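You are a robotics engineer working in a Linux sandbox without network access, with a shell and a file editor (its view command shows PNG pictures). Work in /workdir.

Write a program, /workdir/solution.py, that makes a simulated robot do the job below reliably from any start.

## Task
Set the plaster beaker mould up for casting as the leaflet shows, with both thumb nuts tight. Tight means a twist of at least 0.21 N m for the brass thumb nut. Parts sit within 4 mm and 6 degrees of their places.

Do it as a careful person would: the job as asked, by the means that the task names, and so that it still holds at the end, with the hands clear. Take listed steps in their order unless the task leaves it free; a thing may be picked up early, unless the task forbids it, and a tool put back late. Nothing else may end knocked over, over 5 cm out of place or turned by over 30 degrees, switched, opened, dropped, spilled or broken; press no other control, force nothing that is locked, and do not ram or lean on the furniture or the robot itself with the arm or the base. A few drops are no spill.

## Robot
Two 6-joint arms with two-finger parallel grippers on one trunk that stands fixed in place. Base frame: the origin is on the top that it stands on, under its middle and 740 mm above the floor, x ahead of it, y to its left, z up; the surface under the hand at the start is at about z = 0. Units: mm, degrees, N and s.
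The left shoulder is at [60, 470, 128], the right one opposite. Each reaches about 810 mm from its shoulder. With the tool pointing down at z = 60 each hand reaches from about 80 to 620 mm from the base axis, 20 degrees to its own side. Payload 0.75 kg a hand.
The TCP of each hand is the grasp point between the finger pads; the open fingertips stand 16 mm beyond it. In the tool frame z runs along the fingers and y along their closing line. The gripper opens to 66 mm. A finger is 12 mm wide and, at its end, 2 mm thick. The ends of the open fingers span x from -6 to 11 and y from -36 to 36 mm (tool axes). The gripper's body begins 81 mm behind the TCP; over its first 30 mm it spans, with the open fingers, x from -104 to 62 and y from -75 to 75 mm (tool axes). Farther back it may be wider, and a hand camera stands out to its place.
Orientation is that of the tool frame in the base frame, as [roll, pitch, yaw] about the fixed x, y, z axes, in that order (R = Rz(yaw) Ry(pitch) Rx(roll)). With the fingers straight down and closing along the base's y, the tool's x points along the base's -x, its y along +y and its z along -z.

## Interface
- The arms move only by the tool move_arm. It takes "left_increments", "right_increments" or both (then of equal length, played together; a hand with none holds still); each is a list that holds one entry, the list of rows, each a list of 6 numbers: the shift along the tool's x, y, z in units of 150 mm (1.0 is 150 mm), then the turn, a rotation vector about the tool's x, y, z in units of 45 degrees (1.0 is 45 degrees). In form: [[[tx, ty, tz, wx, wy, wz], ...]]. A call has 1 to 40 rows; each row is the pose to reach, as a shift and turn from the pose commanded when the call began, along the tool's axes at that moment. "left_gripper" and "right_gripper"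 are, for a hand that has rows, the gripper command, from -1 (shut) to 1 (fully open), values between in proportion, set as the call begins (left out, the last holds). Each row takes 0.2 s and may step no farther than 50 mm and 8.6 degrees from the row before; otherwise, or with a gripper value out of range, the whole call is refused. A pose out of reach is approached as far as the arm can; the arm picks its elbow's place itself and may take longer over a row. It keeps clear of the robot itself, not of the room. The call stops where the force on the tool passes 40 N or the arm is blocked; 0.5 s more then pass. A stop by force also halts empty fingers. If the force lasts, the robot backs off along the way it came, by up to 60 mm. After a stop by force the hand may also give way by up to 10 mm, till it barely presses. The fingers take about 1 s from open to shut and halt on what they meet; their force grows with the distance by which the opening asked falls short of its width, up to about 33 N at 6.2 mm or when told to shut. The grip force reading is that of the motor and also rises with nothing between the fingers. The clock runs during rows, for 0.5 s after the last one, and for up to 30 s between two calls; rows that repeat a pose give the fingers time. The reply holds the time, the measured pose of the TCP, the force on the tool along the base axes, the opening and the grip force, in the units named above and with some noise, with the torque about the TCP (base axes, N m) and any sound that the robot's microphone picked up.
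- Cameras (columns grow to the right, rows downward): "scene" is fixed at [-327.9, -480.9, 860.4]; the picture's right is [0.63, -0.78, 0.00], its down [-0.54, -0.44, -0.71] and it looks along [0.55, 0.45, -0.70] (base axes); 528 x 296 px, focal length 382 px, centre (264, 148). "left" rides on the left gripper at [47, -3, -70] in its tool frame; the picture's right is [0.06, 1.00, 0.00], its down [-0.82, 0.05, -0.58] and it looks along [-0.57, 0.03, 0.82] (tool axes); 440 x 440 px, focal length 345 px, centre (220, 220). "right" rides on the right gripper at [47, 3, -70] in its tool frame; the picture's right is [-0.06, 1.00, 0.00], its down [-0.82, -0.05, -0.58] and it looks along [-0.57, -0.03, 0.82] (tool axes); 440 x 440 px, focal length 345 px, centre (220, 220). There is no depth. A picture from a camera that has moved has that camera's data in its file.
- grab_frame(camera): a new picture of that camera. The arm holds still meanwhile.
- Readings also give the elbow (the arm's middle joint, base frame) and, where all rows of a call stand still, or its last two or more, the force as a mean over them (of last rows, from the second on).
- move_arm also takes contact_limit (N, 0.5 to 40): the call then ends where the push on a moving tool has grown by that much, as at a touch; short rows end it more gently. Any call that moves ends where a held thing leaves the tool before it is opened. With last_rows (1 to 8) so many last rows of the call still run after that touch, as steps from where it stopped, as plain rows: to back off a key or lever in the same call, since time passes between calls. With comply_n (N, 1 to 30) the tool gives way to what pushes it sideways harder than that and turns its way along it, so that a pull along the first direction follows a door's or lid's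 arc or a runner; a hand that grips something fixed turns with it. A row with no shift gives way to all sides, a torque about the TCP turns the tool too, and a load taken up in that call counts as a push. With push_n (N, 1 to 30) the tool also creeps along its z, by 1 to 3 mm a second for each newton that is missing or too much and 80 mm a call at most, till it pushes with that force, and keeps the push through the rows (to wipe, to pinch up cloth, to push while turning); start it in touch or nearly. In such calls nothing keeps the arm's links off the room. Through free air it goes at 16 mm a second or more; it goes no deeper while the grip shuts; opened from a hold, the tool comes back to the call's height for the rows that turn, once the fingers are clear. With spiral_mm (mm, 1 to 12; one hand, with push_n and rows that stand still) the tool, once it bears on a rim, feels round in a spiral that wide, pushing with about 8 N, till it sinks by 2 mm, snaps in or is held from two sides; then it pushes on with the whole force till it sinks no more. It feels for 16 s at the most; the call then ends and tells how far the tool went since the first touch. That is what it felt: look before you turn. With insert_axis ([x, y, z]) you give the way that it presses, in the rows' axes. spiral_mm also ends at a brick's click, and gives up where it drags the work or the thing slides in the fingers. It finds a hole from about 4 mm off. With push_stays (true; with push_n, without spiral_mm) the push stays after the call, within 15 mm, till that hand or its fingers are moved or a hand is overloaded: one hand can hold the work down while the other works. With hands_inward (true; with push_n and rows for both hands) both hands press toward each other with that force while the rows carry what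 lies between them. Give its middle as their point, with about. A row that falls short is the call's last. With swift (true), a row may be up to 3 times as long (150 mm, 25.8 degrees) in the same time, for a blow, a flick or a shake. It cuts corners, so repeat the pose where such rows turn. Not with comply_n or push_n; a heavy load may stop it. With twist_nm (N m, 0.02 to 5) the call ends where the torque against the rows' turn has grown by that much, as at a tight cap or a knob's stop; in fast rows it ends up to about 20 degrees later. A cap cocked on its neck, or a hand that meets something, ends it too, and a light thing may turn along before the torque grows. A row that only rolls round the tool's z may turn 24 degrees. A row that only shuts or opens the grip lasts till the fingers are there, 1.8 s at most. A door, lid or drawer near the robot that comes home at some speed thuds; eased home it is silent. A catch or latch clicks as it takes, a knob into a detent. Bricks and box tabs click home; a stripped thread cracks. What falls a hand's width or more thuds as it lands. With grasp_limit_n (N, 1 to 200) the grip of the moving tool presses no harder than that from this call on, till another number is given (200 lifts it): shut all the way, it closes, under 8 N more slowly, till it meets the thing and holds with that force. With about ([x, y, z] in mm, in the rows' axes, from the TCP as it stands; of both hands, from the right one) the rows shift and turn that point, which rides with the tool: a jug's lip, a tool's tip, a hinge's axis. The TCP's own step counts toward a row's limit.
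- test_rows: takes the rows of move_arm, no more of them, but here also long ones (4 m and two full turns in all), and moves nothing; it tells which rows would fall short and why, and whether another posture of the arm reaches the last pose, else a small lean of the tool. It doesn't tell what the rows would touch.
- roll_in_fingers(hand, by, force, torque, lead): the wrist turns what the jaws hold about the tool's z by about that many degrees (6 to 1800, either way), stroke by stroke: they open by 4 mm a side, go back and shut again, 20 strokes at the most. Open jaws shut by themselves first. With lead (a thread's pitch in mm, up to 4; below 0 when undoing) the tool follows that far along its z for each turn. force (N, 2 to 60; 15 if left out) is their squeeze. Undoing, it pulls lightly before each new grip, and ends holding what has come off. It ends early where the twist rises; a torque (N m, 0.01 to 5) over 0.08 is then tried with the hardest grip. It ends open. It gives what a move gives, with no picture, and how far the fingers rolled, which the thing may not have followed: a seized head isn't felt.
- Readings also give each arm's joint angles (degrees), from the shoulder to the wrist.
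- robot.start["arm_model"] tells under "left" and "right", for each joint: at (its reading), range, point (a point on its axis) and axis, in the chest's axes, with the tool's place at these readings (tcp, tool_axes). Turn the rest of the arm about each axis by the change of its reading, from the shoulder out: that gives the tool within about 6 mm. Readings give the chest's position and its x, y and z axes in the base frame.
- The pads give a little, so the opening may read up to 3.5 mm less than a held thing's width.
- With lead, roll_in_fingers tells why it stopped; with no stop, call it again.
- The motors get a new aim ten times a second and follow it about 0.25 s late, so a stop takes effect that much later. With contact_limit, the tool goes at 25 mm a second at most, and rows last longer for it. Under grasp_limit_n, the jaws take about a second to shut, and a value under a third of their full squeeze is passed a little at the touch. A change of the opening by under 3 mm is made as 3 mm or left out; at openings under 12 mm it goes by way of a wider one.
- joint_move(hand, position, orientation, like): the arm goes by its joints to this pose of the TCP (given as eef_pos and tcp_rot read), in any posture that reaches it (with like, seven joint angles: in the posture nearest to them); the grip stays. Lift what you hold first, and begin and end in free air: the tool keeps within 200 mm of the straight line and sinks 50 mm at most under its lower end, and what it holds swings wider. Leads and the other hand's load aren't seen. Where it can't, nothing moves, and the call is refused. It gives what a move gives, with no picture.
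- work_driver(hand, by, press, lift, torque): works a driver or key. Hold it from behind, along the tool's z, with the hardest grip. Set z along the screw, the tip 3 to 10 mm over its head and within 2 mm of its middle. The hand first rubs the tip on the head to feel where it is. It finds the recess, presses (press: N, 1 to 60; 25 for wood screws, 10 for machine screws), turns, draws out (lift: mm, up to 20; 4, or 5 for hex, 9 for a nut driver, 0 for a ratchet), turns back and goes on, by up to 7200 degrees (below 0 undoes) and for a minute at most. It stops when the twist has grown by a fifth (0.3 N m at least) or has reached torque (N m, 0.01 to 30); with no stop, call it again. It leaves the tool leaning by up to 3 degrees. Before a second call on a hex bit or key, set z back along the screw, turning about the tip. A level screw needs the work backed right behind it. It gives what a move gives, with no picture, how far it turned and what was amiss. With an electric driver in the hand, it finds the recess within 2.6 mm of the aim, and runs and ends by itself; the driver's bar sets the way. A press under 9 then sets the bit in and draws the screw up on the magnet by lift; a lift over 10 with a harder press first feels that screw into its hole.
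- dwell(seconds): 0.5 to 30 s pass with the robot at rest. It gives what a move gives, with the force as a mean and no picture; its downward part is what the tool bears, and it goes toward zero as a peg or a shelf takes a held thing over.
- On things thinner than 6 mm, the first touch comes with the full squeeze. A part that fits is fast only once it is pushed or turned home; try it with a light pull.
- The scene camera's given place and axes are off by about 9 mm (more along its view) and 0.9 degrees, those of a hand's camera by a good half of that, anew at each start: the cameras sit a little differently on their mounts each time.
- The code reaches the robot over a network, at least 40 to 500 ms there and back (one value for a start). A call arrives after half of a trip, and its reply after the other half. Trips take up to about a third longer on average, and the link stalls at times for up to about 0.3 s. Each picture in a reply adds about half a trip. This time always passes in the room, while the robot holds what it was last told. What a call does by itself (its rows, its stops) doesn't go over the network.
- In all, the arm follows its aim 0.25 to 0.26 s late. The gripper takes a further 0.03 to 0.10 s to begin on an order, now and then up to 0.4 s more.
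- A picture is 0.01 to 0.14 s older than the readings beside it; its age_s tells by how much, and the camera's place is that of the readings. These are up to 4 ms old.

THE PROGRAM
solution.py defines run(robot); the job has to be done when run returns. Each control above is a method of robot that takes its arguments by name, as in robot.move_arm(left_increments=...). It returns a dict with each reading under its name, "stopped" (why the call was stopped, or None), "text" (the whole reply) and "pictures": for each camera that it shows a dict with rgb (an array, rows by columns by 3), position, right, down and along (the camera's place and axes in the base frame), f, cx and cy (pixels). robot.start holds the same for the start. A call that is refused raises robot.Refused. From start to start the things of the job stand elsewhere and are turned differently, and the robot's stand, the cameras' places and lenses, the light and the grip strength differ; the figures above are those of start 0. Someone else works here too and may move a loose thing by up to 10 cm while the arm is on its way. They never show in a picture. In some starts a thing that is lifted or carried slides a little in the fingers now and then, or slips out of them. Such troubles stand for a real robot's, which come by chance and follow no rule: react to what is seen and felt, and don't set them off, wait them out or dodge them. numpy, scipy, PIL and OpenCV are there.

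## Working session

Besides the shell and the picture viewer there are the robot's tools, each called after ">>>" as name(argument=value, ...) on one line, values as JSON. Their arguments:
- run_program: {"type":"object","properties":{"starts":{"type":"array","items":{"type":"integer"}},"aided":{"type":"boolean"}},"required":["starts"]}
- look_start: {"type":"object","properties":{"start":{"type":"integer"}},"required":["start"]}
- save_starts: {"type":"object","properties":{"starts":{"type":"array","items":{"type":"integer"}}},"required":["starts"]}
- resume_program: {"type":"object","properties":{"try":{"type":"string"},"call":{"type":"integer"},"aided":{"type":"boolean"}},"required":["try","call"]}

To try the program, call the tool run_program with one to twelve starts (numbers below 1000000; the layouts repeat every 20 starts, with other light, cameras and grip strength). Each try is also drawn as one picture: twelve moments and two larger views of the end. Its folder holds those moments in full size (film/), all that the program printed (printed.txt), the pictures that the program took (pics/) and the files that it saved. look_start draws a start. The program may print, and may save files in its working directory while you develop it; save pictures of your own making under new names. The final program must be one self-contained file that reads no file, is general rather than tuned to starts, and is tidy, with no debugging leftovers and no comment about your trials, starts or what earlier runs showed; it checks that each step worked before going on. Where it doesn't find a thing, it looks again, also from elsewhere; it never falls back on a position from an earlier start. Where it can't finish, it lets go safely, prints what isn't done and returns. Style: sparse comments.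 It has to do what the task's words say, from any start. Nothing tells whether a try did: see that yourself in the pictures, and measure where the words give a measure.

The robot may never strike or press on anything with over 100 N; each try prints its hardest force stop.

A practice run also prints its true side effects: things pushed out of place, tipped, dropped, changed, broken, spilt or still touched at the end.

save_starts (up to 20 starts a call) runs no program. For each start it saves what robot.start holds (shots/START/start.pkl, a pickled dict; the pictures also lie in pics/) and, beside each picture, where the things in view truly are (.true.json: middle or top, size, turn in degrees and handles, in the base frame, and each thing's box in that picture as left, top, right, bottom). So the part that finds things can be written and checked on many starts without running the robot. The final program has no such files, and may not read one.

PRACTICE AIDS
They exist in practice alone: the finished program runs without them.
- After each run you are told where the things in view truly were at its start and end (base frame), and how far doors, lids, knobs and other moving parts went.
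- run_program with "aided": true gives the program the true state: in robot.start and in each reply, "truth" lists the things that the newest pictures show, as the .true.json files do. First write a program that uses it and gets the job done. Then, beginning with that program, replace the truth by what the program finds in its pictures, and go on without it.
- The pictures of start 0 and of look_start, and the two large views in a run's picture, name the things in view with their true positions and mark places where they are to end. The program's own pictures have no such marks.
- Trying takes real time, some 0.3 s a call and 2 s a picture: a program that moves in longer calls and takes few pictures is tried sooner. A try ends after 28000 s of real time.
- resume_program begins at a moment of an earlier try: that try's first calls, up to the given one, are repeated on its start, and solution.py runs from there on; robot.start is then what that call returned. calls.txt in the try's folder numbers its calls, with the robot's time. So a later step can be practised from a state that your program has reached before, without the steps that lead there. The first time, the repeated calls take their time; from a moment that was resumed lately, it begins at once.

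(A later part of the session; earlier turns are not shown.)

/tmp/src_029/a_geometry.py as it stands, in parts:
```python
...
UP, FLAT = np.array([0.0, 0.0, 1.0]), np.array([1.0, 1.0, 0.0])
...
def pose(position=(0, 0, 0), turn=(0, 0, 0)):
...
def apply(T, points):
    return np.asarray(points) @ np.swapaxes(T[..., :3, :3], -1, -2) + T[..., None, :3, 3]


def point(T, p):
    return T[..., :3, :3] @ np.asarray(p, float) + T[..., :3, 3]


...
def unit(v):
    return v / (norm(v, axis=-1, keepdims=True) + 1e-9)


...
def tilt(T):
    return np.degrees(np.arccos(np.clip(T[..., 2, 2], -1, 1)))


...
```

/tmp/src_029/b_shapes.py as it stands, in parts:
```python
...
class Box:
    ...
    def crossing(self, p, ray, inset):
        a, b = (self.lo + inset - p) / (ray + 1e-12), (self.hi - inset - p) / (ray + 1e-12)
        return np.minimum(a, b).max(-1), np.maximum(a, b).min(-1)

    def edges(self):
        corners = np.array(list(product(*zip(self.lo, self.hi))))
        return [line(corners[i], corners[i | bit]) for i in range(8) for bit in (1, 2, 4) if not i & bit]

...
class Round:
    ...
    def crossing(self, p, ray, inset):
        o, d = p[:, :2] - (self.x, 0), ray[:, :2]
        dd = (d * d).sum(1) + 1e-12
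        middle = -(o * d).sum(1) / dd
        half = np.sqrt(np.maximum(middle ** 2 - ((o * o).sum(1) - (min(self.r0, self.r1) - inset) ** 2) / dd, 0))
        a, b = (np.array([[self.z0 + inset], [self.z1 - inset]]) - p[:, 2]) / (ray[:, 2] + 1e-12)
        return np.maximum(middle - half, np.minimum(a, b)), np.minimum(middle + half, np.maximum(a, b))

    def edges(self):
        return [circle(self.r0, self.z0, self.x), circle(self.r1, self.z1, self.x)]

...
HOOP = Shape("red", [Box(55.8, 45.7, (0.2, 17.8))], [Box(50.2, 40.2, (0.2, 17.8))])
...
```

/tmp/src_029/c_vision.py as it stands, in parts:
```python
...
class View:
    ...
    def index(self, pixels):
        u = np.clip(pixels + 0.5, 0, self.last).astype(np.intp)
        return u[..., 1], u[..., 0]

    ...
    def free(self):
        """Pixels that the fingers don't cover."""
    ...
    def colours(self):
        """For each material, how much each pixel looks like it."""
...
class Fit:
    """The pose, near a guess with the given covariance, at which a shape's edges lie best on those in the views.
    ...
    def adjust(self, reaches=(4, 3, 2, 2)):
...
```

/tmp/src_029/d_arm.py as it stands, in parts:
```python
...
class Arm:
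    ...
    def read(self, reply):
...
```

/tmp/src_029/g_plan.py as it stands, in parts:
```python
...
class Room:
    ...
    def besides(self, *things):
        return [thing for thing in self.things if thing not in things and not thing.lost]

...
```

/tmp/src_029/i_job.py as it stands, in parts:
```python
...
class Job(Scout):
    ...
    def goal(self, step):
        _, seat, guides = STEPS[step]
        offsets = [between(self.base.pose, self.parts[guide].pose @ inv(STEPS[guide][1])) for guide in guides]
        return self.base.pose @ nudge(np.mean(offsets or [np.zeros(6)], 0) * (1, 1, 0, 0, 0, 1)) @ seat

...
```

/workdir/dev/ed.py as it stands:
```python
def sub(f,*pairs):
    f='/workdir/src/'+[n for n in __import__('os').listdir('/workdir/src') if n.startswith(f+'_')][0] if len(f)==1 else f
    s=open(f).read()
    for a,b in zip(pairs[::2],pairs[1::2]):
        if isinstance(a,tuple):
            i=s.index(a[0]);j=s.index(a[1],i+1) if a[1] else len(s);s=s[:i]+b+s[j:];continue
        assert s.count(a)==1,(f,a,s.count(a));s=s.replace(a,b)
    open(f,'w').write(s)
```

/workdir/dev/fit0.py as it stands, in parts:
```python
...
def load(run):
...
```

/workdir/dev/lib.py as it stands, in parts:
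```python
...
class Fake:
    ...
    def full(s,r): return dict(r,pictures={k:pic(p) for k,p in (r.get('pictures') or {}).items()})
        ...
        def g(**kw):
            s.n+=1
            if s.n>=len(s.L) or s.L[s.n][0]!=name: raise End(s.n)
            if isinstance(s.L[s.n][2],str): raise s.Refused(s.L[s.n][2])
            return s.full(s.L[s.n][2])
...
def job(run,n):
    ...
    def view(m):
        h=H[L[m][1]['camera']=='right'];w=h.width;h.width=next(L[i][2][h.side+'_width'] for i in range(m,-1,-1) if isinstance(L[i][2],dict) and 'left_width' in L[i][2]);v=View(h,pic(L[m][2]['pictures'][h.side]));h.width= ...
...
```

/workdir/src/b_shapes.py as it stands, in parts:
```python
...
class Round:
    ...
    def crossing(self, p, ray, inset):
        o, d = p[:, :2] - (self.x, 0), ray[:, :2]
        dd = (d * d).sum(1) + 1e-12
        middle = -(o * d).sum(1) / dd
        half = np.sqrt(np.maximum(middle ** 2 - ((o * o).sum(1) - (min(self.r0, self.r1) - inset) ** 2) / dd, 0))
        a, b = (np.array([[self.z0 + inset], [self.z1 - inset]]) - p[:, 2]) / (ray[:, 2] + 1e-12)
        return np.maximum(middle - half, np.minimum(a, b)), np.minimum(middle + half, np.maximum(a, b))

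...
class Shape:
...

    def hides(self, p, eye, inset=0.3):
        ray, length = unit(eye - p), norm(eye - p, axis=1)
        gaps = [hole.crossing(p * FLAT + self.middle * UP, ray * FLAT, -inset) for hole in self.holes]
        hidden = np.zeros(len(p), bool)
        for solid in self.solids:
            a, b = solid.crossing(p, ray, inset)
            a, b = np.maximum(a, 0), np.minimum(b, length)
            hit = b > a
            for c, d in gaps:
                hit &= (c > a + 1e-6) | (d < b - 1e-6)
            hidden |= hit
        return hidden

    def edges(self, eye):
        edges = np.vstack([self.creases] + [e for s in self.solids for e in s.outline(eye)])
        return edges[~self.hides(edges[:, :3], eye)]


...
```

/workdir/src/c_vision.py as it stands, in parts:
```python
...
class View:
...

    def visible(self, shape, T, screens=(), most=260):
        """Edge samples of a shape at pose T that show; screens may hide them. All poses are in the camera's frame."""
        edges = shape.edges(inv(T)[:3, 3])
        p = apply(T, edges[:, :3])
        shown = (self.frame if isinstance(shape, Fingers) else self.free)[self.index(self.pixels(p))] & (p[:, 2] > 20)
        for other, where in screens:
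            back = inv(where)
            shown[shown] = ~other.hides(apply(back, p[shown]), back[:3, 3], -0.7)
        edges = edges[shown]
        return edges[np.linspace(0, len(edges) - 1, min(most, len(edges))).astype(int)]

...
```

```bash
cd /workdir; cat src/g_plan.py src/e_hand.py
```

```text
# ---------------------------------------------------------------- parts

HOVER, APPROACH, RELAY_COST = 10, 34, 12
FROM_BELOW, FROM_BESIDE = pose(), spin(0, 90)


class Pinch:
    """One way to grip a part. A place is the part's point at the fingers' point pad, and the tool's heading there."""

    def __init__(self, places, width, opening, lean=36, pad=(2.7, 0, 11), facing=DOWN):
        self.width, self.opening = width, opening
        options = list(product(places, (0, 180), range(-lean, lean + 1, 6)))
        self.grips = np.array([pose(at) @ spin(2, turn) @ facing @ spin(2, roll) @ spin(1, lean) @ inv(pose(pad))
                               for (*at, turn), roll, lean in options])
        self.costs = np.array([abs(lean / 14) ** 2.7 + (point(spin(2, -turn), at)[0] / 15) ** 2
                               for (*at, turn), _, lean in options])


class Kind:
    """How a part is handled. The first pinch seats it, the others are for righting it.

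    Entry is the height above its seat from which its neighbours guide it, drop that at which it is let go.
    Rests are the spans of tilt at which it may be laid down.
    """

    def __init__(self, shape, symmetry, pinches, entry, rests, drop=0, weight=0.5, squeeze=200):
        self.shape, self.pinches, self.rests = shape, pinches, rests
        self.entry, self.drop, self.weight, self.squeeze = entry, drop, weight, squeeze
        self.twins = spin(2, np.arange(symmetry) * 360 / symmetry)
        self.turns = np.arange(0, 360 / symmetry, 5) if symmetry <= 2 else np.zeros(1)


KINDS = {
    "foot block": Kind(FOOT, 2, [Pinch([(0, 0, 27, turn) for turn in range(0, 180, 10)], 49, 66)],
                       8, [(0, 20)], weight=3.0),
    "half": Kind(HALF, 1, [Pinch([(0, 32.2, 69, 0)], 14, 34, 48, (2.4, 0, 3)),
                           Pinch([(38 * s, 5, 36, 180) for s in SIDES], 29, 46, 48,
                                 facing=FROM_BESIDE @ spin(2, 90))]
                 + [Pinch([(44 * s, 22, 34, 0)], 44, 60, 48, facing=spin(1, -90 * s)) for s in SIDES],
                 13, [(0, 14), (80, 100)], weight=2.8),
    "hoop": Kind(HOOP, 2, [Pinch([(x, 43, 15, 0) for x in (-20, 0, 20)] + [(53, y, 15, 90) for y in (-24, 0, 24)], 6, 22),
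                           Pinch([(0, 42, 9, 0), (52, 0, 9, -90)], 18, 36, facing=FROM_BESIDE)],
                 37, [(0, 58)], drop=19.5),
    "collar": Kind(COLLAR, 24, [Pinch([(0, 24.2, 28, 0)], 21, 37, 48, (2.5, 0, 6)),
                                Pinch([(0, 0, 3, 0)], 48, 64, 54, (2.7, 0, 13), FROM_BELOW),
                                Pinch([(0, 31, 21, 0)], 22, 38, facing=FROM_BESIDE)],
                   10, [(0, 58), (80, 103)], weight=1.4),
    "bar": Kind(BAR, 2, [Pinch([(x, 0, 7.5, 0) for x in range(0, 46, 15)], 44, 60),
                         Pinch([(0, 17, 6, 0)], 12, 30, facing=FROM_BESIDE)], 36.5, [(0, 58)]),
    "nut": Kind(NUT, 24, [Pinch([(0, 0, 11.5, 0)], 29, 44, 60, (0, 0, 9)),
                          Pinch([(0, 0, 9, 0)], 29, 44, 54, (2.7, 0, 12), FROM_BELOW),
                          Pinch([(0, 0, 11.5, 0)], 29, 44, 12, (0, 0, 9), spin(1, 102)),
                          Pinch([(0, 0, 8.5, 0)], 17, 32, 18, facing=FROM_BESIDE)], 17, [(0, 58), (80, 103)]),
    "funnel": Kind(FUNNEL, 24, [Pinch([(0, 0, 46, 0)], 56, 66, 48), Pinch([(0, 0, 10, 0)], 22, 40, 60, facing=FROM_BELOW)],
                   20, [(0, 7), (66, 110)], squeeze=10),
}


class Part(Thing):
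    def __init__(self, name):
        self.name, self.kind, self.lost = name, KINDS[name], True
        self.pinch = self.kind.pinches[0]
        super().__init__(self.kind.shape, pose(-1000 * UP))

    def found(self, where):
        if self.shape in (HOOP, BAR) and tilt(where) > 90:
            where = where @ pose(2 * self.shape.middle) @ spin(0, 180)
        self.put(where)
        self.lost = False

    def nearest_twin(self, goal):
        """Its pose, turned within its symmetry as near to the goal as it comes."""
        turn, period = heading(inv(self.pose) @ goal), 360 / len(self.kind.twins)
        return self.pose @ spin(2, turn if period < 180 else period * round(turn / period))


# ---------------------------------------------------------------- planning

def gripper_balls(width):
    """Balls that fill the gripper, as rows of centre (tool frame) and radius."""
    balls = []
    for back in (1, 4, 8, 14, 22, 32, 44, 58, 74):
        flare = min(back, 52)
        radius = 1 + 0.17 * flare
        balls += [(x, side * (width / 2 + 0.09 * flare + radius), FINGER_TIP - back, radius + 0.03 * flare)
                  for x in np.linspace(radius - 2.3 - 0.36 * flare, 7.8 + 0.3 * flare - radius, 3) for side in SIDES]
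    balls += [(x, y, -87, 21) for x in (-10, 10) for y in range(-60, 61, 20)]
    balls += [(x, 0, -81, 19) for x in (36, 50)]
    balls += [(x, y, z, 22) for x in (-90, -66) for y in (-11, 11) for z in (-99, -122)]
    return np.array(balls + [(0, 0, z, 45) for z in (-125, -160, -200)])


class Room:
    """The things on the bench, and the ways among them."""

    FAR = 40.0

    def __init__(self, hands):
        self.hands, self.level, self.spare = hands, [], 3
        self.fixtures = [Thing(TRUNK, pose())] + [Thing(COLUMN, pose(hand.shoulder * FLAT)) for hand in hands]
        self.things = []

    def besides(self, *things):
        return [thing for thing in self.things if thing not in things and not thing.lost]

    def gap(self, points, radii, things):
        """The least distance, up to FAR, from each set of balls to the things."""
        radii = np.broadcast_to(radii, points.shape[:-1])
        gaps = np.full(radii.shape, self.FAR)
        for thing in things + self.fixtures:
            p = apply(inv(thing.pose), points)
            near = np.maximum(thing.shape.lo - p, p - thing.shape.hi).max(-1) - radii < gaps
            if near.any():
                gaps[near] = np.minimum(gaps[near], thing.shape.distance(p[near]) - radii[near])
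        return gaps.min(-1)

    def tool_gap(self, T, width, things, floor=0):
        balls = gripper_balls(width)
        points = apply(T, balls[:, :3])
        above = points[..., 2] - balls[:, 3]
        above = np.where(balls[:, 2] < -10, above - BOARD_TOP, self.FAR * (above > floor))
        return np.minimum(self.gap(points, balls[:, 3], things), above.min(-1))

    def arm_gap(self, hand, q):
        """The room around the forearm, the gripper and what it holds, at the joints q."""
        things, T = self.besides(hand.held), hand.tool(q)
        gaps = [self.tool_gap(T, hand.width if hand.held else WIDEST, things),
                self.gap(np.linspace(*hand.links(q)[:2], 8, axis=-2), 35, things)]
        if hand.held:
            gaps.append(self.gap(apply(T @ hand.held.local, hand.held.shape.outer), 3, things))
        return np.min(gaps, 0)

    def detour(self, hand, stations):
        """The stations of a carry, shifted sideways so that the part passes beside other things and not over them."""
        part, way = hand.held, (stations[-1] - stations[0])[:3, 3] * FLAT
        shifts, aside = np.arange(-180, 181, 15), unit(np.cross(UP, way))
        T = pose(np.outer(shifts, aside)) @ stations[:, None]
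        outline = apply(T @ part.local, part.shape.outer)
        outline[..., 2] += BOARD_TOP - outline[..., 2].min(-1, keepdims=True)
        beyond = np.maximum(np.min(self.level, 0) - T[..., :2, 3], T[..., :2, 3] - np.max(self.level, 0)).max(-1)
        prices = 1 + 8 * step(self.gap(outline, 0, self.besides(part)), 28, 0) ** 2 + 30 * step(beyond, 30, 150) ** 2 \
            + 30 * ~hand.reaches(hand.solve(T), 1) + 30 * step(self.tool_gap(raised(T, 60), hand.width, []), 35, 15)
        change = abs(shifts[:, None] - shifts)
        strides = np.hypot(norm(way) / len(stations), change) + 1e4 * (change > 30)
        totals, choices = 1e6 * abs(shifts), []
        for price in prices[1:]:
            costs = totals + strides * price[:, None]
            totals, choices = costs.min(1), [costs.argmin(1)] + choices
        chosen = [len(shifts) // 2]
        for choice in choices:
            chosen.insert(0, choice[chosen[0]])
        smooth = np.r_[0, np.convolve(shifts[chosen], (0.25, 0.5, 0.25), "valid"), 0]
        return pose(np.outer(smooth, aside)) @ stations

    def route(self, hand, q, roundabout=True):
        """A low way to the joints q that has room, as legs of joints: up, across and down."""
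        ends = hand.tool(np.array([hand.joints, q]))
        length = norm(ends[0, :2, 3] - ends[1, :2, 3])
        stations = hand.tool(np.linspace(hand.joints, q, int(max(length / 15, abs(q - hand.joints).max() / 8)) + 2))
        roundabout = roundabout and hand.held and length > 80
        stations = self.detour(hand, stations) if roundabout else stations
        hang = apply(hand.held.local, hand.held.shape.outer) @ -stations[:, 2, :3].T if hand.held else 80
        heights = np.arange(max(ends[:, 2, 3].min(), (BOARD_TOP + 22 + np.max(hang)) * (length > 50)), 400, 12)
        grid = hand.leaning(raised(stations[:, None], heights - stations[:, 2, 3:]))
        rolled_over = abs(grid[..., 5] - hand.solve(stations)[:, 5:]) > 90
        room = np.where(rolled_over, -np.inf, np.minimum(self.arm_gap(hand, grid), 20))
        level = (room - 0.05 * heights).argmax(1)
        level[[0, -1]] = np.maximum(level[[0, -1]], abs(heights - ends[:, 2, 3:]).argmin(1))
        level = np.max([level, np.r_[level[1:], 0], np.r_[0, level[:-1]]], 0)
        level = np.minimum(np.maximum.accumulate(level), np.maximum.accumulate(level[::-1])[::-1])
        level = abs(np.arange(len(heights)) - level[:, None] + 99 * (room < room.max(1, keepdims=True) - 10)).argmin(1)
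        if room[np.arange(len(grid)), level].min() < np.clip(min(room[0].max() - 12, room[-1].max() - 3), -20, 3):
            if roundabout:
                return self.route(hand, q, False)
            raise Trouble("there is no free way")
        up, down = (hand.leaning(raised(T, np.arange(10, heights[k] - T[2, 3], 10)))
                    for T, k in zip(ends, level[[0, -1]]))
        T = hand.tool(grid[np.arange(len(grid)), level])
        T[0], T[-1] = T[0] if len(up) else ends[0], T[-1] if len(down) else ends[1]
        across = hand.solve(np.concatenate([blend(A, B, [0, 0.33, 0.67]) for A, B in zip(T, T[1:])] + [T[-1:]]))
        return up, hand.limited(across), [*down[::-1], q] if len(down) else []

    def effort(self, hand, part, T, opening, rise=30, floor=BOARD_TOP, spare=None):
        """What it costs to hold the part with the tool at the poses T; infinite where it can't be done."""
        spare = self.spare if spare is None else spare
        q, high = hand.solve(T), hand.solve(raised(T, rise))
        able = hand.reaches(q, spare) & hand.reaches(high, spare) & hand.reaches(hand.solve(backed(T, APPROACH))) \
            & (T[..., 2, 2] < -0.4)
        costs = np.full(able.shape, np.inf)
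        if able.any():
            T = T[able]
            ways = np.array([T, raised(T, 15), raised(T, 35), *raised(backed(T, APPROACH), [[0], [30], [60], [95]])])
            gaps = self.tool_gap(ways, opening, self.besides(part), floor)
            gap = np.minimum(gaps[0] + 1.5, gaps[1:].min(0)) + 3 - spare
            costs[able] = np.where(gap > 1, 30 / np.maximum(gap, 1), np.inf) + hand.strain(high[able]) \
                + (tilt(T @ DOWN) / 25) ** 2 + (5 * T[:, 2, 1]) ** 2
        return costs

    def taking(self, hand, part, where, pinch):
        """The effort of taking the part at that pose, by twin and grip."""
        floor = min(apply(where, part.shape.outer)[:, 2].min(), BOARD_TOP)
        return self.effort(hand, part, where @ part.kind.twins[:, None] @ pinch.grips, pinch.opening, floor=floor)

    def seating(self, hand, part, goal, grips, spare=None):
        """The effort of seating the part, by twin and grip."""
        kind = part.kind
        T = raised(goal, kind.drop) @ kind.twins[:, None] @ grips
        return self.effort(hand, part, T, kind.pinches[0].opening, kind.entry + HOVER - kind.drop, spare=spare)

    def places(self, part, hands, count):
        """The roomiest places on the level board in easy reach of the hands, some way apart."""
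        low, high = np.min(self.level, 0), np.max(self.level, 0)
        grid = np.array(list(product(*map(np.arange, low - 90, high + 30, (15, 15)), [30])))
        inset = np.minimum(grid[:, :2] - low, high - grid[:, :2]).min(1)
        reach = norm(grid[:, None, :2] - [hand.shoulder[:2] for hand in hands], axis=2)
        merit = self.gap(grid[:, None], (part.shape.hi - part.shape.lo)[1] / 2 + 15, self.besides(part)) \
            + 3 * np.clip(inset, -10, 20) - abs(reach - 400).max(1) / 5 - np.maximum(0, reach.max(1) - 580)
        places = []
        for _ in range(count):
            places.append(grid[merit.argmax()] * FLAT + BOARD_TOP * UP)
            merit[norm(grid - grid[merit.argmax()], axis=1) < 35] = -np.inf
        return np.array(places)

    def spots(self, part, places, turns):
        """The free poses of the part at the places, turned as given, with what their lack of room costs."""
        outline = apply(turns, part.shape.outer)
        poses = (pose(places[:, None] - np.c_[outline.mean(1)[:, :2], outline[..., 2].min(1)]) @ turns).reshape(-1, 4, 4)
        gaps = self.gap(apply(poses, np.vstack([part.shape.outer, part.shape.middle])), 0, self.besides(part))
        middles = point(poses, part.shape.middle)[:, :2]
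        inset = np.minimum(middles - np.min(self.level, 0), np.max(self.level, 0) - middles).min(1)
        return poses[gaps > 12], 60 / gaps[gaps > 12] + 1.5 * RELAY_COST * step(inset[gaps > 12], 20, -10)

    def laying(self, hand, part, places, grip, opening, steepest=180):
        """The cost and the pose of laying the part down in that grip, as nearly upright as can be."""
        sways = (-36, 0, 36) if abs(grip[2, 1]) > 0.7 else (0,)
        sway, lean = np.array(list(product(sways, range(-60, 61, 3)))).T
        turns = DOWN @ spin(0, sway) @ spin(1, lean) @ inv(grip)
        fitting = np.any([(lo <= tilt(turns)) & (tilt(turns) <= min(hi, steepest)) for lo, hi in part.kind.rests], 0)
        order = np.argsort((tilt(turns) / 2 + (lean / 25) ** 2)[fitting])
        for turn in turns[fitting][order][:12:2]:
            spots, costs = self.spots(part, places, spin(2, np.arange(0, 360, 30)) @ turn)
            costs = costs + self.effort(hand, part, spots @ grip, opening) + tilt(turn) / 2
            if np.isfinite(costs).any():
                return costs.min(), spots[costs.argmin()]
        return np.inf, None

    def plan(self, part, goal):
        """The hand, the pinch and the grip to take the part with, and a spot to lay it on at first if need be."""
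        kind, pinch = part.kind, part.kind.pinches[0]
        takes = [self.taking(hand, part, part.pose, pinch) + pinch.costs for hand in self.hands]
        seats = [self.seating(hand, part, goal, pinch.grips).min(0) for hand in self.hands]
        plans = [(take + seat, hand, pinch, None) for hand, take, seat in zip(self.hands, takes, seats)]

        def best():
            return min(plans, key=lambda plan: plan[0].min())

        if best()[0].min() > np.min(takes) + np.min(seats + pinch.costs) + RELAY_COST:
            needed = [hand for hand, take, seat in zip(self.hands, takes, seats)
                      if take.min() <= np.min(takes) or (seat + pinch.costs).min() <= np.min(seats + pinch.costs)]
            for spot, cramp in zip(*self.spots(part, self.places(part, needed, 16), spin(2, kind.turns[::6]))):
                there = [self.taking(hand, part, spot, pinch).min(0) for hand in self.hands]
                rest = min(np.min(np.add(there, seats) + pinch.costs),
                           np.min(np.min(there + pinch.costs, 1) + np.min(seats + pinch.costs, 1)) + RELAY_COST)
                rest += RELAY_COST + cramp
                plans += [(take + put + rest, hand, pinch, spot) for hand, take, put in zip(self.hands, takes, there)]
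        if best()[0].min() > 5 * RELAY_COST:
            for hand, pinch in product(self.hands, kind.pinches):
                take = self.taking(hand, part, part.pose, pinch) + pinch.costs
                places, steepest = self.places(part, [hand], 6), max(tilt(part.pose) - 30, 4)
                for k in np.argsort(take.min(0))[:24]:
                    if take[:, k].min() + 2 * RELAY_COST < best()[0].min():
                        cost, spot = self.laying(hand, part, places, pinch.grips[k], pinch.opening, steepest)
                        only = np.where(np.arange(len(pinch.grips)) == k, cost + 2 * RELAY_COST, np.inf)
                        plans.append((take + only, hand, pinch, spot))
        costs, hand, pinch, spot = best()
        if np.isinf(costs.min()):
            raise Trouble(f"no grip takes the {part.name} to its place")
        twin, grip = np.unravel_index(costs.argmin(), costs.shape)
        return hand, pinch, kind.twins[twin] @ pinch.grips[grip], spot

    def plan_strokes(self, nut):
        """The hand, the grip at a stroke's start and the stroke's angle for turning a nut clockwise."""
        twins, pinch, plans = nut.kind.twins, nut.kind.pinches[0], []
        T = nut.pose @ twins[:, None] @ pinch.grips
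        for hand, steps in product(self.hands, (12, 8, 6)):
            costs, roll = self.effort(hand, nut, T, pinch.opening, 20, spare=2) + pinch.costs, hand.solve(T)[..., 5]
            costs = np.mean([np.roll(costs, k, 0) for k in range(steps + 1)], 0) + 60 / steps
            costs[np.roll(roll, steps, 0) < roll] = np.inf
            twin, grip = np.unravel_index(costs.argmin(), costs.shape)
            plans.append((costs.min(), hand, twins[twin] @ pinch.grips[grip], steps * 360 / len(twins)))
        cost, *plan = min(plans, key=lambda plan: plan[0])
        if np.isinf(cost):
            raise Trouble("no hand can turn the nut")
        return plan


class Stopped(Trouble):
    """A move ended before its end."""


def blend(A, B, shares):
    return A @ nudge(np.asarray(shares)[:, None] * between(A, B))


def eased(steps):
    t = np.arange(1, steps + 1) / steps
    return t * t * (3 - 2 * t) * 0.8 + 0.2 * t


class Hand(Arm):
    """Moves one arm. Its joints sag, and stick until the command leads them by a certain angle."""

    def __init__(self, robot, side):
        super().__init__(side, robot.start)
        self.robot, self.other, self.held = robot, None, None
        self.aim, self.aim_known = self.forward(self.joints), False
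        self.learnt = np.zeros((2, 6))

    def lead(self, q, way):
        """How far the command has to lie from the joints q to move them that way."""
        load = np.sin(np.radians(q[..., 1:2] + self.crook)) * np.eye(6)[1]
        sag, stick = (0, 0.76, 0.3, 0, 0.05, 0) + 1.2 * load, (0.18, 0.8, 0.35, 0.1, 0.2, 0.2) + 0.5 * load
        if self.held:
            fore = np.sin(np.radians(q[..., 1:2] + q[..., 2:3]))
            sag = sag + self.held.kind.weight * (0.06 * load + fore * (0, 0.06, 0.02, 0, 0, 0))
        return self.learnt[0] - sag + way * (stick + self.learnt[1])

    def call(self, control, **arguments):
        try:
            reply = getattr(self.robot, control)(**arguments)
        except self.robot.Refused as refusal:
            raise Trouble(f"a move was refused: {refusal}") from refusal
        self.read(reply)
        self.other.read(reply)
        return reply

    def take_aim(self):
        """Makes the commanded pose known, in free air."""
        T = self.forward(self.joints + self.lead(self.joints, 0))
        self.call("joint_move", hand=self.side, position=T[:3, 3].tolist(), like=self.angles,
                  orientation=Rotation.from_matrix(T[:3, :3]).as_euler("xyz", degrees=True).tolist())
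        self.aim, self.aim_known = T, True

    def play(self, aims, opening=None, **options):
        if opening is not None:
            options[self.side + "_gripper"] = float(np.clip(opening / WIDEST * 2 - 1, -1, 1))
        rows = []
        for A, B in zip([self.aim, *aims], aims):
            change = between(A, B)
            steps = int(max(norm(change[:3]) / 48, norm(change[3:]) / 8.3)) + 1
            rows += list(blend(A, B, np.arange(1, steps + 1) / steps))
        while rows:
            changes = between(self.aim, np.array(rows[:40]))
            count = np.argmax(np.r_[norm(changes[:, 3:], axis=1) > 168, True])
            options[self.side + "_increments"] = [(changes[:count] / np.repeat([150, 45], 3)).tolist()]
            reply = self.call("move_arm", **options)
            self.aim, rows = rows[count - 1], rows[count:]
            if reply["stopped"] or "out of reach" in reply["text"]:
                for hand in (self, self.other):
                    hand.aim, hand.aim_known = hand.forward(hand.joints), False
                raise Stopped(reply["stopped"] or "out of reach")

    def follow(self, path, **options):
        """Goes through a list of joint readings."""
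        path = np.vstack([self.joints, path])
        if not self.reaches(path[-1], -2) or self.reaches(self.joints) and not self.reaches(path, -3).all():
            raise Trouble(f"a place is out of the {self.side} arm's reach")
        ways = np.sign(np.diff(path, axis=0))
        ways = np.vstack([ways[0], ways])
        before = self.inverse(self.aim)
        commands = np.where(np.ptp(path, axis=0) > 0.03, path + self.lead(path, ways), before)
        slack = abs(commands[0] - before).max() > 0.8
        rest = norm(np.ptp(path, axis=0)) > 3
        self.play(self.forward([*commands[0 if slack else 1:], *[commands[-1]] * int(rest)]), **options)
        moved = abs(path[-1] - path[max(0, len(path) - 3)]) > 0.03
        surprise = np.clip(path[-1] - self.joints, -0.5, 0.5) * moved
        self.learnt[0] = self.learnt[0] * (0.7 if rest else 1) + 0.3 * surprise
        self.learnt[1] = np.clip(self.learnt[1] + 0.08 * surprise * ways[-1], -0.1, 0.5)

    def swing(self, *legs, pace=40, **options):
        """Goes along legs of joint readings, slowing down at the end of each."""
        path = [self.joints]
        for leg in filter(len, legs):
            corners = np.vstack([path[-1], leg])
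            T = self.forward(np.linspace(corners[:-1], corners[1:], 9))
            change = between(T[:-1], T[1:])
            way = np.r_[0, np.maximum(norm(change[..., :3], axis=2), 5 * norm(change[..., 3:], axis=2)).sum(0).cumsum()]
            if way[-1] > 0.5:
                stops = way[-1] * eased(int(1.3 * way[-1] / pace) + 2)
                path += list(np.transpose([np.interp(stops, way, joint) for joint in corners.T]))
        self.follow(path[1:] or path, **options)

    def slide(self, T, pace=15, **options):
        """Goes along a straight line to the true pose T."""
        change = between(self.tool(), T)
        steps = int(1.3 * max(norm(change[:3]), 2 * norm(change[3:])) / pace) + 1
        self.follow(self.solve(blend(self.tool(), T, eased(steps))), **options)

    def steer(self, miss):
        """The shift of the command that takes a small miss out. The waist's slack has to be crossed for it."""
        frame = spin(2, self.joints[0])[:3, :3]
        out, aside, _ = miss @ frame
        way = np.sign(aside) * (abs(aside) > 0.3)
        slack = np.radians(self.joints[0] + 0.15 * way - self.inverse(self.aim)[0])
        slack *= norm((self.aim[:3, 3] - self.shoulder)[:2])
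        return frame @ (0.7 * out, way * max(way * (aside + slack), 0.7 * abs(aside)), 0)

    def wiggle(self, size, down):
        """Sinks while the wrist circles and twists, so that a part that bears on a rim finds its way in."""
        a = np.linspace(0, 4 * np.pi, 17)[1:]
        turns = np.c_[np.zeros((16, 3)), np.cos(a), np.sin(a), 1.6 * np.sin(1.5 * a)]
        turns *= np.degrees(size / self.hand) * np.minimum(1, 2 * np.sin(a / 4))[:, None]
        self.play(self.forward(self.inverse(raised(self.aim, -down * a / a[-1])) + turns))

    def lower(self, target, tip, entry, home, until, wiggles=(1.8, 3, 4.5), push=1.5, stride=2.5):
        """Steps down through the poses target(height), to the height until or till it bears with that push.

        Above the height entry, the tool's point tip is kept on its way. Held up above the height home, it wiggles.
        """
        heights, free, wiggles = [np.inf, np.inf], [self.force[2]], list(wiggles)
        for _ in range(70):
            height = (point(self.tool(), tip) - point(target(0), tip))[2]
            heights.append(height)
            bears = self.force[2] - np.median(free) > push + (0 if heights[-3] - height < 0.6 * stride else 8.5)
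            if height < until + 0.5 or bears and (height < home or not wiggles):
                return
            if bears:
                self.wiggle(wiggles.pop(0), 1)
                continue
            moving = heights[-2] - height > 0.4 * stride
            free += [self.force[2]] * int(moving)
            down = 2 * stride if home + 6 < height < entry - 6 else np.clip(height - until, 1.5, stride)
            miss = np.clip(point(target(height - down), tip) - point(self.tool(), tip), -2, 2)
            self.play([pose(self.steer(miss) * (moving and height > entry - 1) - down * UP) @ self.aim])

    def relax(self):
        self.play([self.forward(self.joints + self.lead(self.joints, 0))])

    def grip(self, opening, **options):
        self.play([self.aim] * 4, opening, **options)
        for _ in range(4):
            before = self.width
            if abs(before - opening) > 3:
                self.call("dwell", seconds=0.5)
            if abs(self.width - before) < 1:
                return

    def look(self):
        view = View(self, self.robot.grab_frame(camera=self.side)["pictures"][self.side])
        self.joints = view.joints
        return view

    def posture(self, bearing, radius, height, lean):
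        """Joints for a pose around the shoulder; the bearing counts toward the other arm."""
        turn = spin(2, -np.sign(self.shoulder[1]) * bearing)
        return self.inverse(pose(self.shoulder * FLAT) @ turn @ pose((radius, 0, height)) @ spin(1, -lean) @ DOWN)
```

```bash
cd /workdir; cat > /tmp/e.py <<'E'
exec(open('/workdir/dev/ed.py').read())
sub('b',("        o, d = p[:, :2] - (self.x, 0)","        return np.maximum(middle - half"),'''        o, d = p[..., :2] - (self.x, 0), ray[..., :2]
        dd = (d * d).sum(-1) + 1e-12
        middle = -(o * d).sum(-1) / dd
        half = np.sqrt(np.maximum(middle ** 2 - ((o * o).sum(-1) - (min(self.r0, self.r1) - inset) ** 2) / dd, 0))
        a, b = ((z - p[..., 2]) / (ray[..., 2] + 1e-12) for z in (self.z0 + inset, self.z1 - inset))
''',
("    def hides(self, p, eye","    def edges(self, eye):\n        edges"),'''    def depth(self, p, ray, inset=0.0):
        """How far the rays from p run before they meet the shape."""
        gaps = [hole.crossing(p * FLAT + self.middle * UP, ray * FLAT, -inset) for hole in self.holes]
        depth = np.inf
        for solid in self.solids:
            a, b = solid.crossing(p, ray, inset)
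            a = np.maximum(a, 0)
            for c, d in gaps:
                a = np.where((c < a + 1e-6) & (a < d), d, a)
            depth = np.minimum(depth, np.where(a < b - 1e-6, a, np.inf))
        return depth

    def hides(self, p, eye, inset=0.3):
        return self.depth(p, unit(eye - p), inset) < norm(eye - p, axis=1)

''')
sub('c','''    def visible(self, shape''','''    def overlap(self, shape, poses, screens):
        """For each pose, how well what shows of the shape coincides with its colour round there (0 to 1)."""
        corners = np.clip(self.pixels(apply(poses, shape.outer)).reshape(-1, 2), 0, self.last)
        pixels = np.random.default_rng(0).uniform(corners.min(0) - 8, corners.max(0) + 8, (3000, 2))
        pixels = pixels[self.free[self.index(pixels)]]
        rays = unit(np.c_[pixels - self.centre, np.full(len(pixels), self.focal)])

        def depth(body, T):
            return body.depth(inv(T)[:3, 3], rays @ T[:3, :3])

        limit = np.min([depth(*screen) for screen in screens], 0)
        shown, alike = np.array([depth(shape, T) < limit for T in poses]), self.colours[shape.colour][self.index(pixels)]
        return shown @ alike / (np.maximum(shown, alike).sum(1) + 1)

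    def visible(self, shape''')
E
python3 /tmp/e.py
cat > /tmp/h.py <<'E'
exec(open('/workdir/dev/lib.py').read())
for run in sorted(glob.glob('/workdir/runs/'+sys.argv[1])):
    run=os.path.basename(run)
    if not os.path.exists(f'/workdir/runs/{run}/fits.pkl'): continue
    F=[f for f in pickle.load(open(f'/workdir/runs/{run}/fits.pkl','rb')) if f['shape']=='HOOP' and f['tag']=='inspect']
    print(run)
    for f in F:
        J=job(run,f['n']);V=[J.view(n) for n,_ in f['views']];part=J.parts['hoop'];goal=J.goal('hoop');t=time.time()
        G=goal@np.array([pose((0,0,h+9),(a,b,0))@pose((0,0,-9)) for h,a,b in product(range(0,28,3),(-8,-4,0,4,8),(-6,0,6))])
        def ov(P): return np.mean([v.overlap(HOOP,inv(v.camera)@P,[(s.shape,inv(v.camera)@s.pose) for s in J.besides(part)]) for v in V],0)
        o=ov(G);t1=time.time()-t
        fits=[Fit(HOOP,V,g,[2,2,2,3,3,3],J.besides(part)).adjust((8,5,3,2)) for g in [f['pose'],*G[np.argsort(-o)[:3]]]]
        oo=ov(np.array([g.pose for g in fits]));tr=[t for t in J.L[f['n']][2]['truth'] if 'hoop' in t['name']][0]
        print(' ',f['n'],len(V),'true %d/%d'%(tr['centre'][2],tr['tilt']),'grid %.2f'%o.max(),' | '.join('%.0f/%.0f q%.2f o%.2f'%(point(g.pose,HOOP.middle)[2],tilt(g.pose),g.quality,x) for g,x in zip(fits,oo)),'%.1fs'%t1)
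E
python3 /tmp/h.py '029_start2[026]' & python3 /tmp/h.py '029_start3[358]' > /tmp/o2; wait; cat /tmp/o2
```

```text
029_start20
  182 1 true 132/4 grid 0.87 133/4 q0.97 o0.91 | 133/4 q0.98 o0.91 | 134/4 q0.97 o0.91 | 133/3 q0.96 o0.91 0.1s
  185 2 true 132/4 grid 0.86 134/4 q0.94 o0.89 | 134/4 q0.94 o0.89 | 134/4 q0.94 o0.89 | 134/4 q0.93 o0.89 0.2s
  205 1 true 126/9 grid 0.85 126/8 q0.93 o0.82 | 126/8 q0.92 o0.82 | 126/8 q0.92 o0.81 | 127/8 q0.91 o0.82 0.1s
  207 2 true 126/9 grid 0.84 126/8 q0.89 o0.86 | 126/8 q0.89 o0.86 | 126/8 q0.87 o0.86 | 128/7 q0.63 o0.83 0.2s
  234 1 true 123/8 grid 0.85 111/3 q0.88 o0.47 | 122/7 q0.93 o0.86 | 122/7 q0.92 o0.86 | 121/2 q0.87 o0.82 0.1s
  256 1 true 123/8 grid 0.86 111/8 q0.89 o0.46 | 122/7 q0.94 o0.88 | 120/7 q0.70 o0.79 | 122/7 q0.94 o0.88 0.1s
  259 2 true 123/8 grid 0.87 109/7 q0.78 o0.44 | 123/8 q0.85 o0.87 | 123/8 q0.87 o0.87 | 121/7 q0.68 o0.84 0.2s
029_start22
  186 1 true 133/2 grid 0.83 133/1 q0.90 o0.84 | 133/1 q0.89 o0.84 | 133/1 q0.89 o0.83 | 133/1 q0.86 o0.84 0.1s
  188 2 true 133/2 grid 0.85 133/2 q0.94 o0.88 | 133/2 q0.94 o0.88 | 133/2 q0.95 o0.88 | 133/2 q0.95 o0.88 0.2s
  204 1 true 127/8 grid 0.87 127/8 q0.97 o0.88 | 127/8 q0.97 o0.88 | 127/8 q0.97 o0.88 | 127/8 q0.97 o0.88 0.1s
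  207 2 true 127/8 grid 0.84 127/8 q0.88 o0.87 | 127/8 q0.90 o0.87 | 127/8 q0.90 o0.87 | 127/8 q0.90 o0.87 0.2s
  225 1 true 122/7 grid 0.91 111/1 q0.88 o0.55 | 122/8 q0.93 o0.86 | 120/1 q0.85 o0.82 | 122/8 q0.93 o0.86 0.1s
029_start26
  183 1 true 132/4 grid 0.87 132/4 q0.93 o0.86 | 132/4 q0.94 o0.86 | 132/4 q0.94 o0.86 | 132/4 q0.95 o0.86 0.1s
  185 2 true 132/4 grid 0.86 133/4 q0.91 o0.88 | 133/4 q0.90 o0.88 | 133/4 q0.90 o0.88 | 133/4 q0.91 o0.88 0.2s
  204 1 true 126/9 grid 0.88 110/3 q0.90 o0.44 | 126/9 q0.97 o0.93 | 126/9 q0.97 o0.93 | 126/9 q0.98 o0.93 0.1s
  207 2 true 126/9 grid 0.82 112/3 q0.66 o0.41 | 127/10 q0.84 o0.90 | 127/10 q0.82 o0.90 | 127/10 q0.84 o0.90 0.2s
  216 1 true 126/10 grid 0.83 110/7 q0.90 o0.42 | 126/10 q0.97 o0.90 | 126/10 q0.97 o0.91 | 126/10 q0.97 o0.91 0.1s
  219 2 true 126/10 grid 0.79 111/8 q0.76 o0.38 | 127/10 q0.82 o0.86 | 127/10 q0.82 o0.86 | 127/10 q0.82 o0.86 0.2s
  225 1 true 126/10 grid 0.88 110/9 q0.88 o0.48 | 126/10 q0.91 o0.89 | 124/5 q0.80 o0.86 | 126/10 q0.93 o0.89 0.1s
  227 2 true 126/10 grid 0.90 111/1 q0.80 o0.44 | 126/10 q0.96 o0.90 | 124/6 q0.74 o0.83 | 125/5 q0.72 o0.86 0.2s
  236 1 true 126/10 grid 0.84 114/7 q0.85 o0.50 | 126/10 q0.98 o0.90 | 126/10 q0.98 o0.90 | 126/10 q0.98 o0.90 0.1s
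  239 2 true 126/10 grid 0.79 116/3 q0.77 o0.50 | 127/10 q0.88 o0.88 | 127/10 q0.87 o0.88 | 127/10 q0.87 o0.88 0.2s
  259 1 true 122/3 grid 0.80 112/2 q0.88 o0.46 | 123/3 q0.98 o0.81 | 123/3 q0.98 o0.81 | 123/3 q0.95 o0.81 0.1s
029_start33
  190 1 true 133/2 grid 0.89 135/2 q0.96 o0.89 | 135/2 q0.97 o0.89 | 135/2 q0.96 o0.89 | 135/2 q0.96 o0.89 0.1s
  193 2 true 133/2 grid 0.86 135/1 q0.80 o0.87 | 135/1 q0.80 o0.87 | 135/1 q0.80 o0.87 | 135/1 q0.80 o0.87 0.2s
  205 1 true 128/7 grid 0.86 129/7 q0.88 o0.89 | 129/7 q0.89 o0.89 | 129/7 q0.88 o0.89 | 129/7 q0.88 o0.89 0.1s
  208 2 true 128/7 grid 0.84 129/8 q0.91 o0.87 | 129/8 q0.91 o0.87 | 129/8 q0.90 o0.87 | 129/8 q0.91 o0.87 0.2s
  228 1 true 125/5 grid 0.87 124/4 q0.97 o0.88 | 124/4 q0.97 o0.88 | 125/4 q0.97 o0.88 | 124/5 q0.97 o0.88 0.1s
  231 2 true 125/5 grid 0.84 124/5 q0.97 o0.88 | 124/5 q0.97 o0.88 | 124/5 q0.97 o0.88 | 124/5 q0.97 o0.88 0.2s
  248 1 true 119/6 grid 0.72 120/6 q0.95 o0.79 | 120/6 q0.95 o0.78 | 120/6 q0.95 o0.77 | 118/7 q0.73 o0.67 0.1s
  250 2 true 119/6 grid 0.79 120/6 q0.88 o0.79 | 120/6 q0.83 o0.81 | 120/6 q0.82 o0.81 | 120/6 q0.81 o0.81 0.2s
  268 1 true 116/4 grid 0.84 115/4 q0.97 o0.88 | 115/4 q0.98 o0.88 | 115/5 q0.98 o0.88 | 115/4 q0.98 o0.88 0.1s
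  271 2 true 116/4 grid 0.79 116/4 q0.88 o0.80 | 115/4 q0.90 o0.80 | 116/4 q0.88 o0.80 | 116/4 q0.90 o0.80 0.2s
  287 1 true 115/3 grid 0.73 113/1 q0.91 o0.69 | 116/2 q0.88 o0.81 | 113/6 q0.95 o0.83 | 116/4 q0.89 o0.81 0.1s
029_start35
  229 1 true 128/4 grid 0.86 127/4 q0.97 o0.90 | 127/4 q0.96 o0.89 | 127/4 q0.96 o0.90 | 127/4 q0.96 o0.90 0.1s
  231 2 true 128/4 grid 0.84 128/4 q0.85 o0.84 | 128/4 q0.85 o0.84 | 128/4 q0.84 o0.84 | 128/4 q0.85 o0.84 0.2s
  252 1 true 122/7 grid 0.88 122/7 q0.97 o0.83 | 122/7 q0.97 o0.84 | 122/7 q0.97 o0.84 | 122/7 q0.97 o0.83 0.1s
  254 2 true 122/7 grid 0.84 122/7 q0.92 o0.85 | 122/7 q0.92 o0.85 | 122/7 q0.92 o0.85 | 122/7 q0.92 o0.85 0.2s
  271 1 true 117/5 grid 0.87 110/4 q0.77 o0.68 | 116/6 q0.85 o0.85 | 116/5 q0.82 o0.88 | 116/5 q0.89 o0.86 0.1s
029_start38
  197 1 true 136/22 grid 0.37 137/22 q0.96 o0.92 | 138/11 q0.38 o0.34 | 138/5 q0.35 o0.33 | 136/7 q0.36 o0.36 0.1s
  199 2 true 136/22 grid 0.40 138/23 q0.89 o0.93 | 138/10 q0.31 o0.39 | 138/8 q0.33 o0.36 | 138/7 q0.31 o0.39 0.2s
  238 1 true 132/7 grid 0.86 131/7 q0.92 o0.90 | 132/6 q0.92 o0.90 | 131/7 q0.92 o0.90 | 131/6 q0.94 o0.90 0.1s
  241 2 true 132/7 grid 0.83 132/7 q0.93 o0.91 | 132/7 q0.93 o0.91 | 132/7 q0.92 o0.91 | 132/7 q0.93 o0.91 0.2s
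  264 1 true 125/9 grid 0.83 110/4 q0.82 o0.41 | 125/8 q0.90 o0.85 | 125/8 q0.90 o0.85 | 125/8 q0.91 o0.84 0.1s
```

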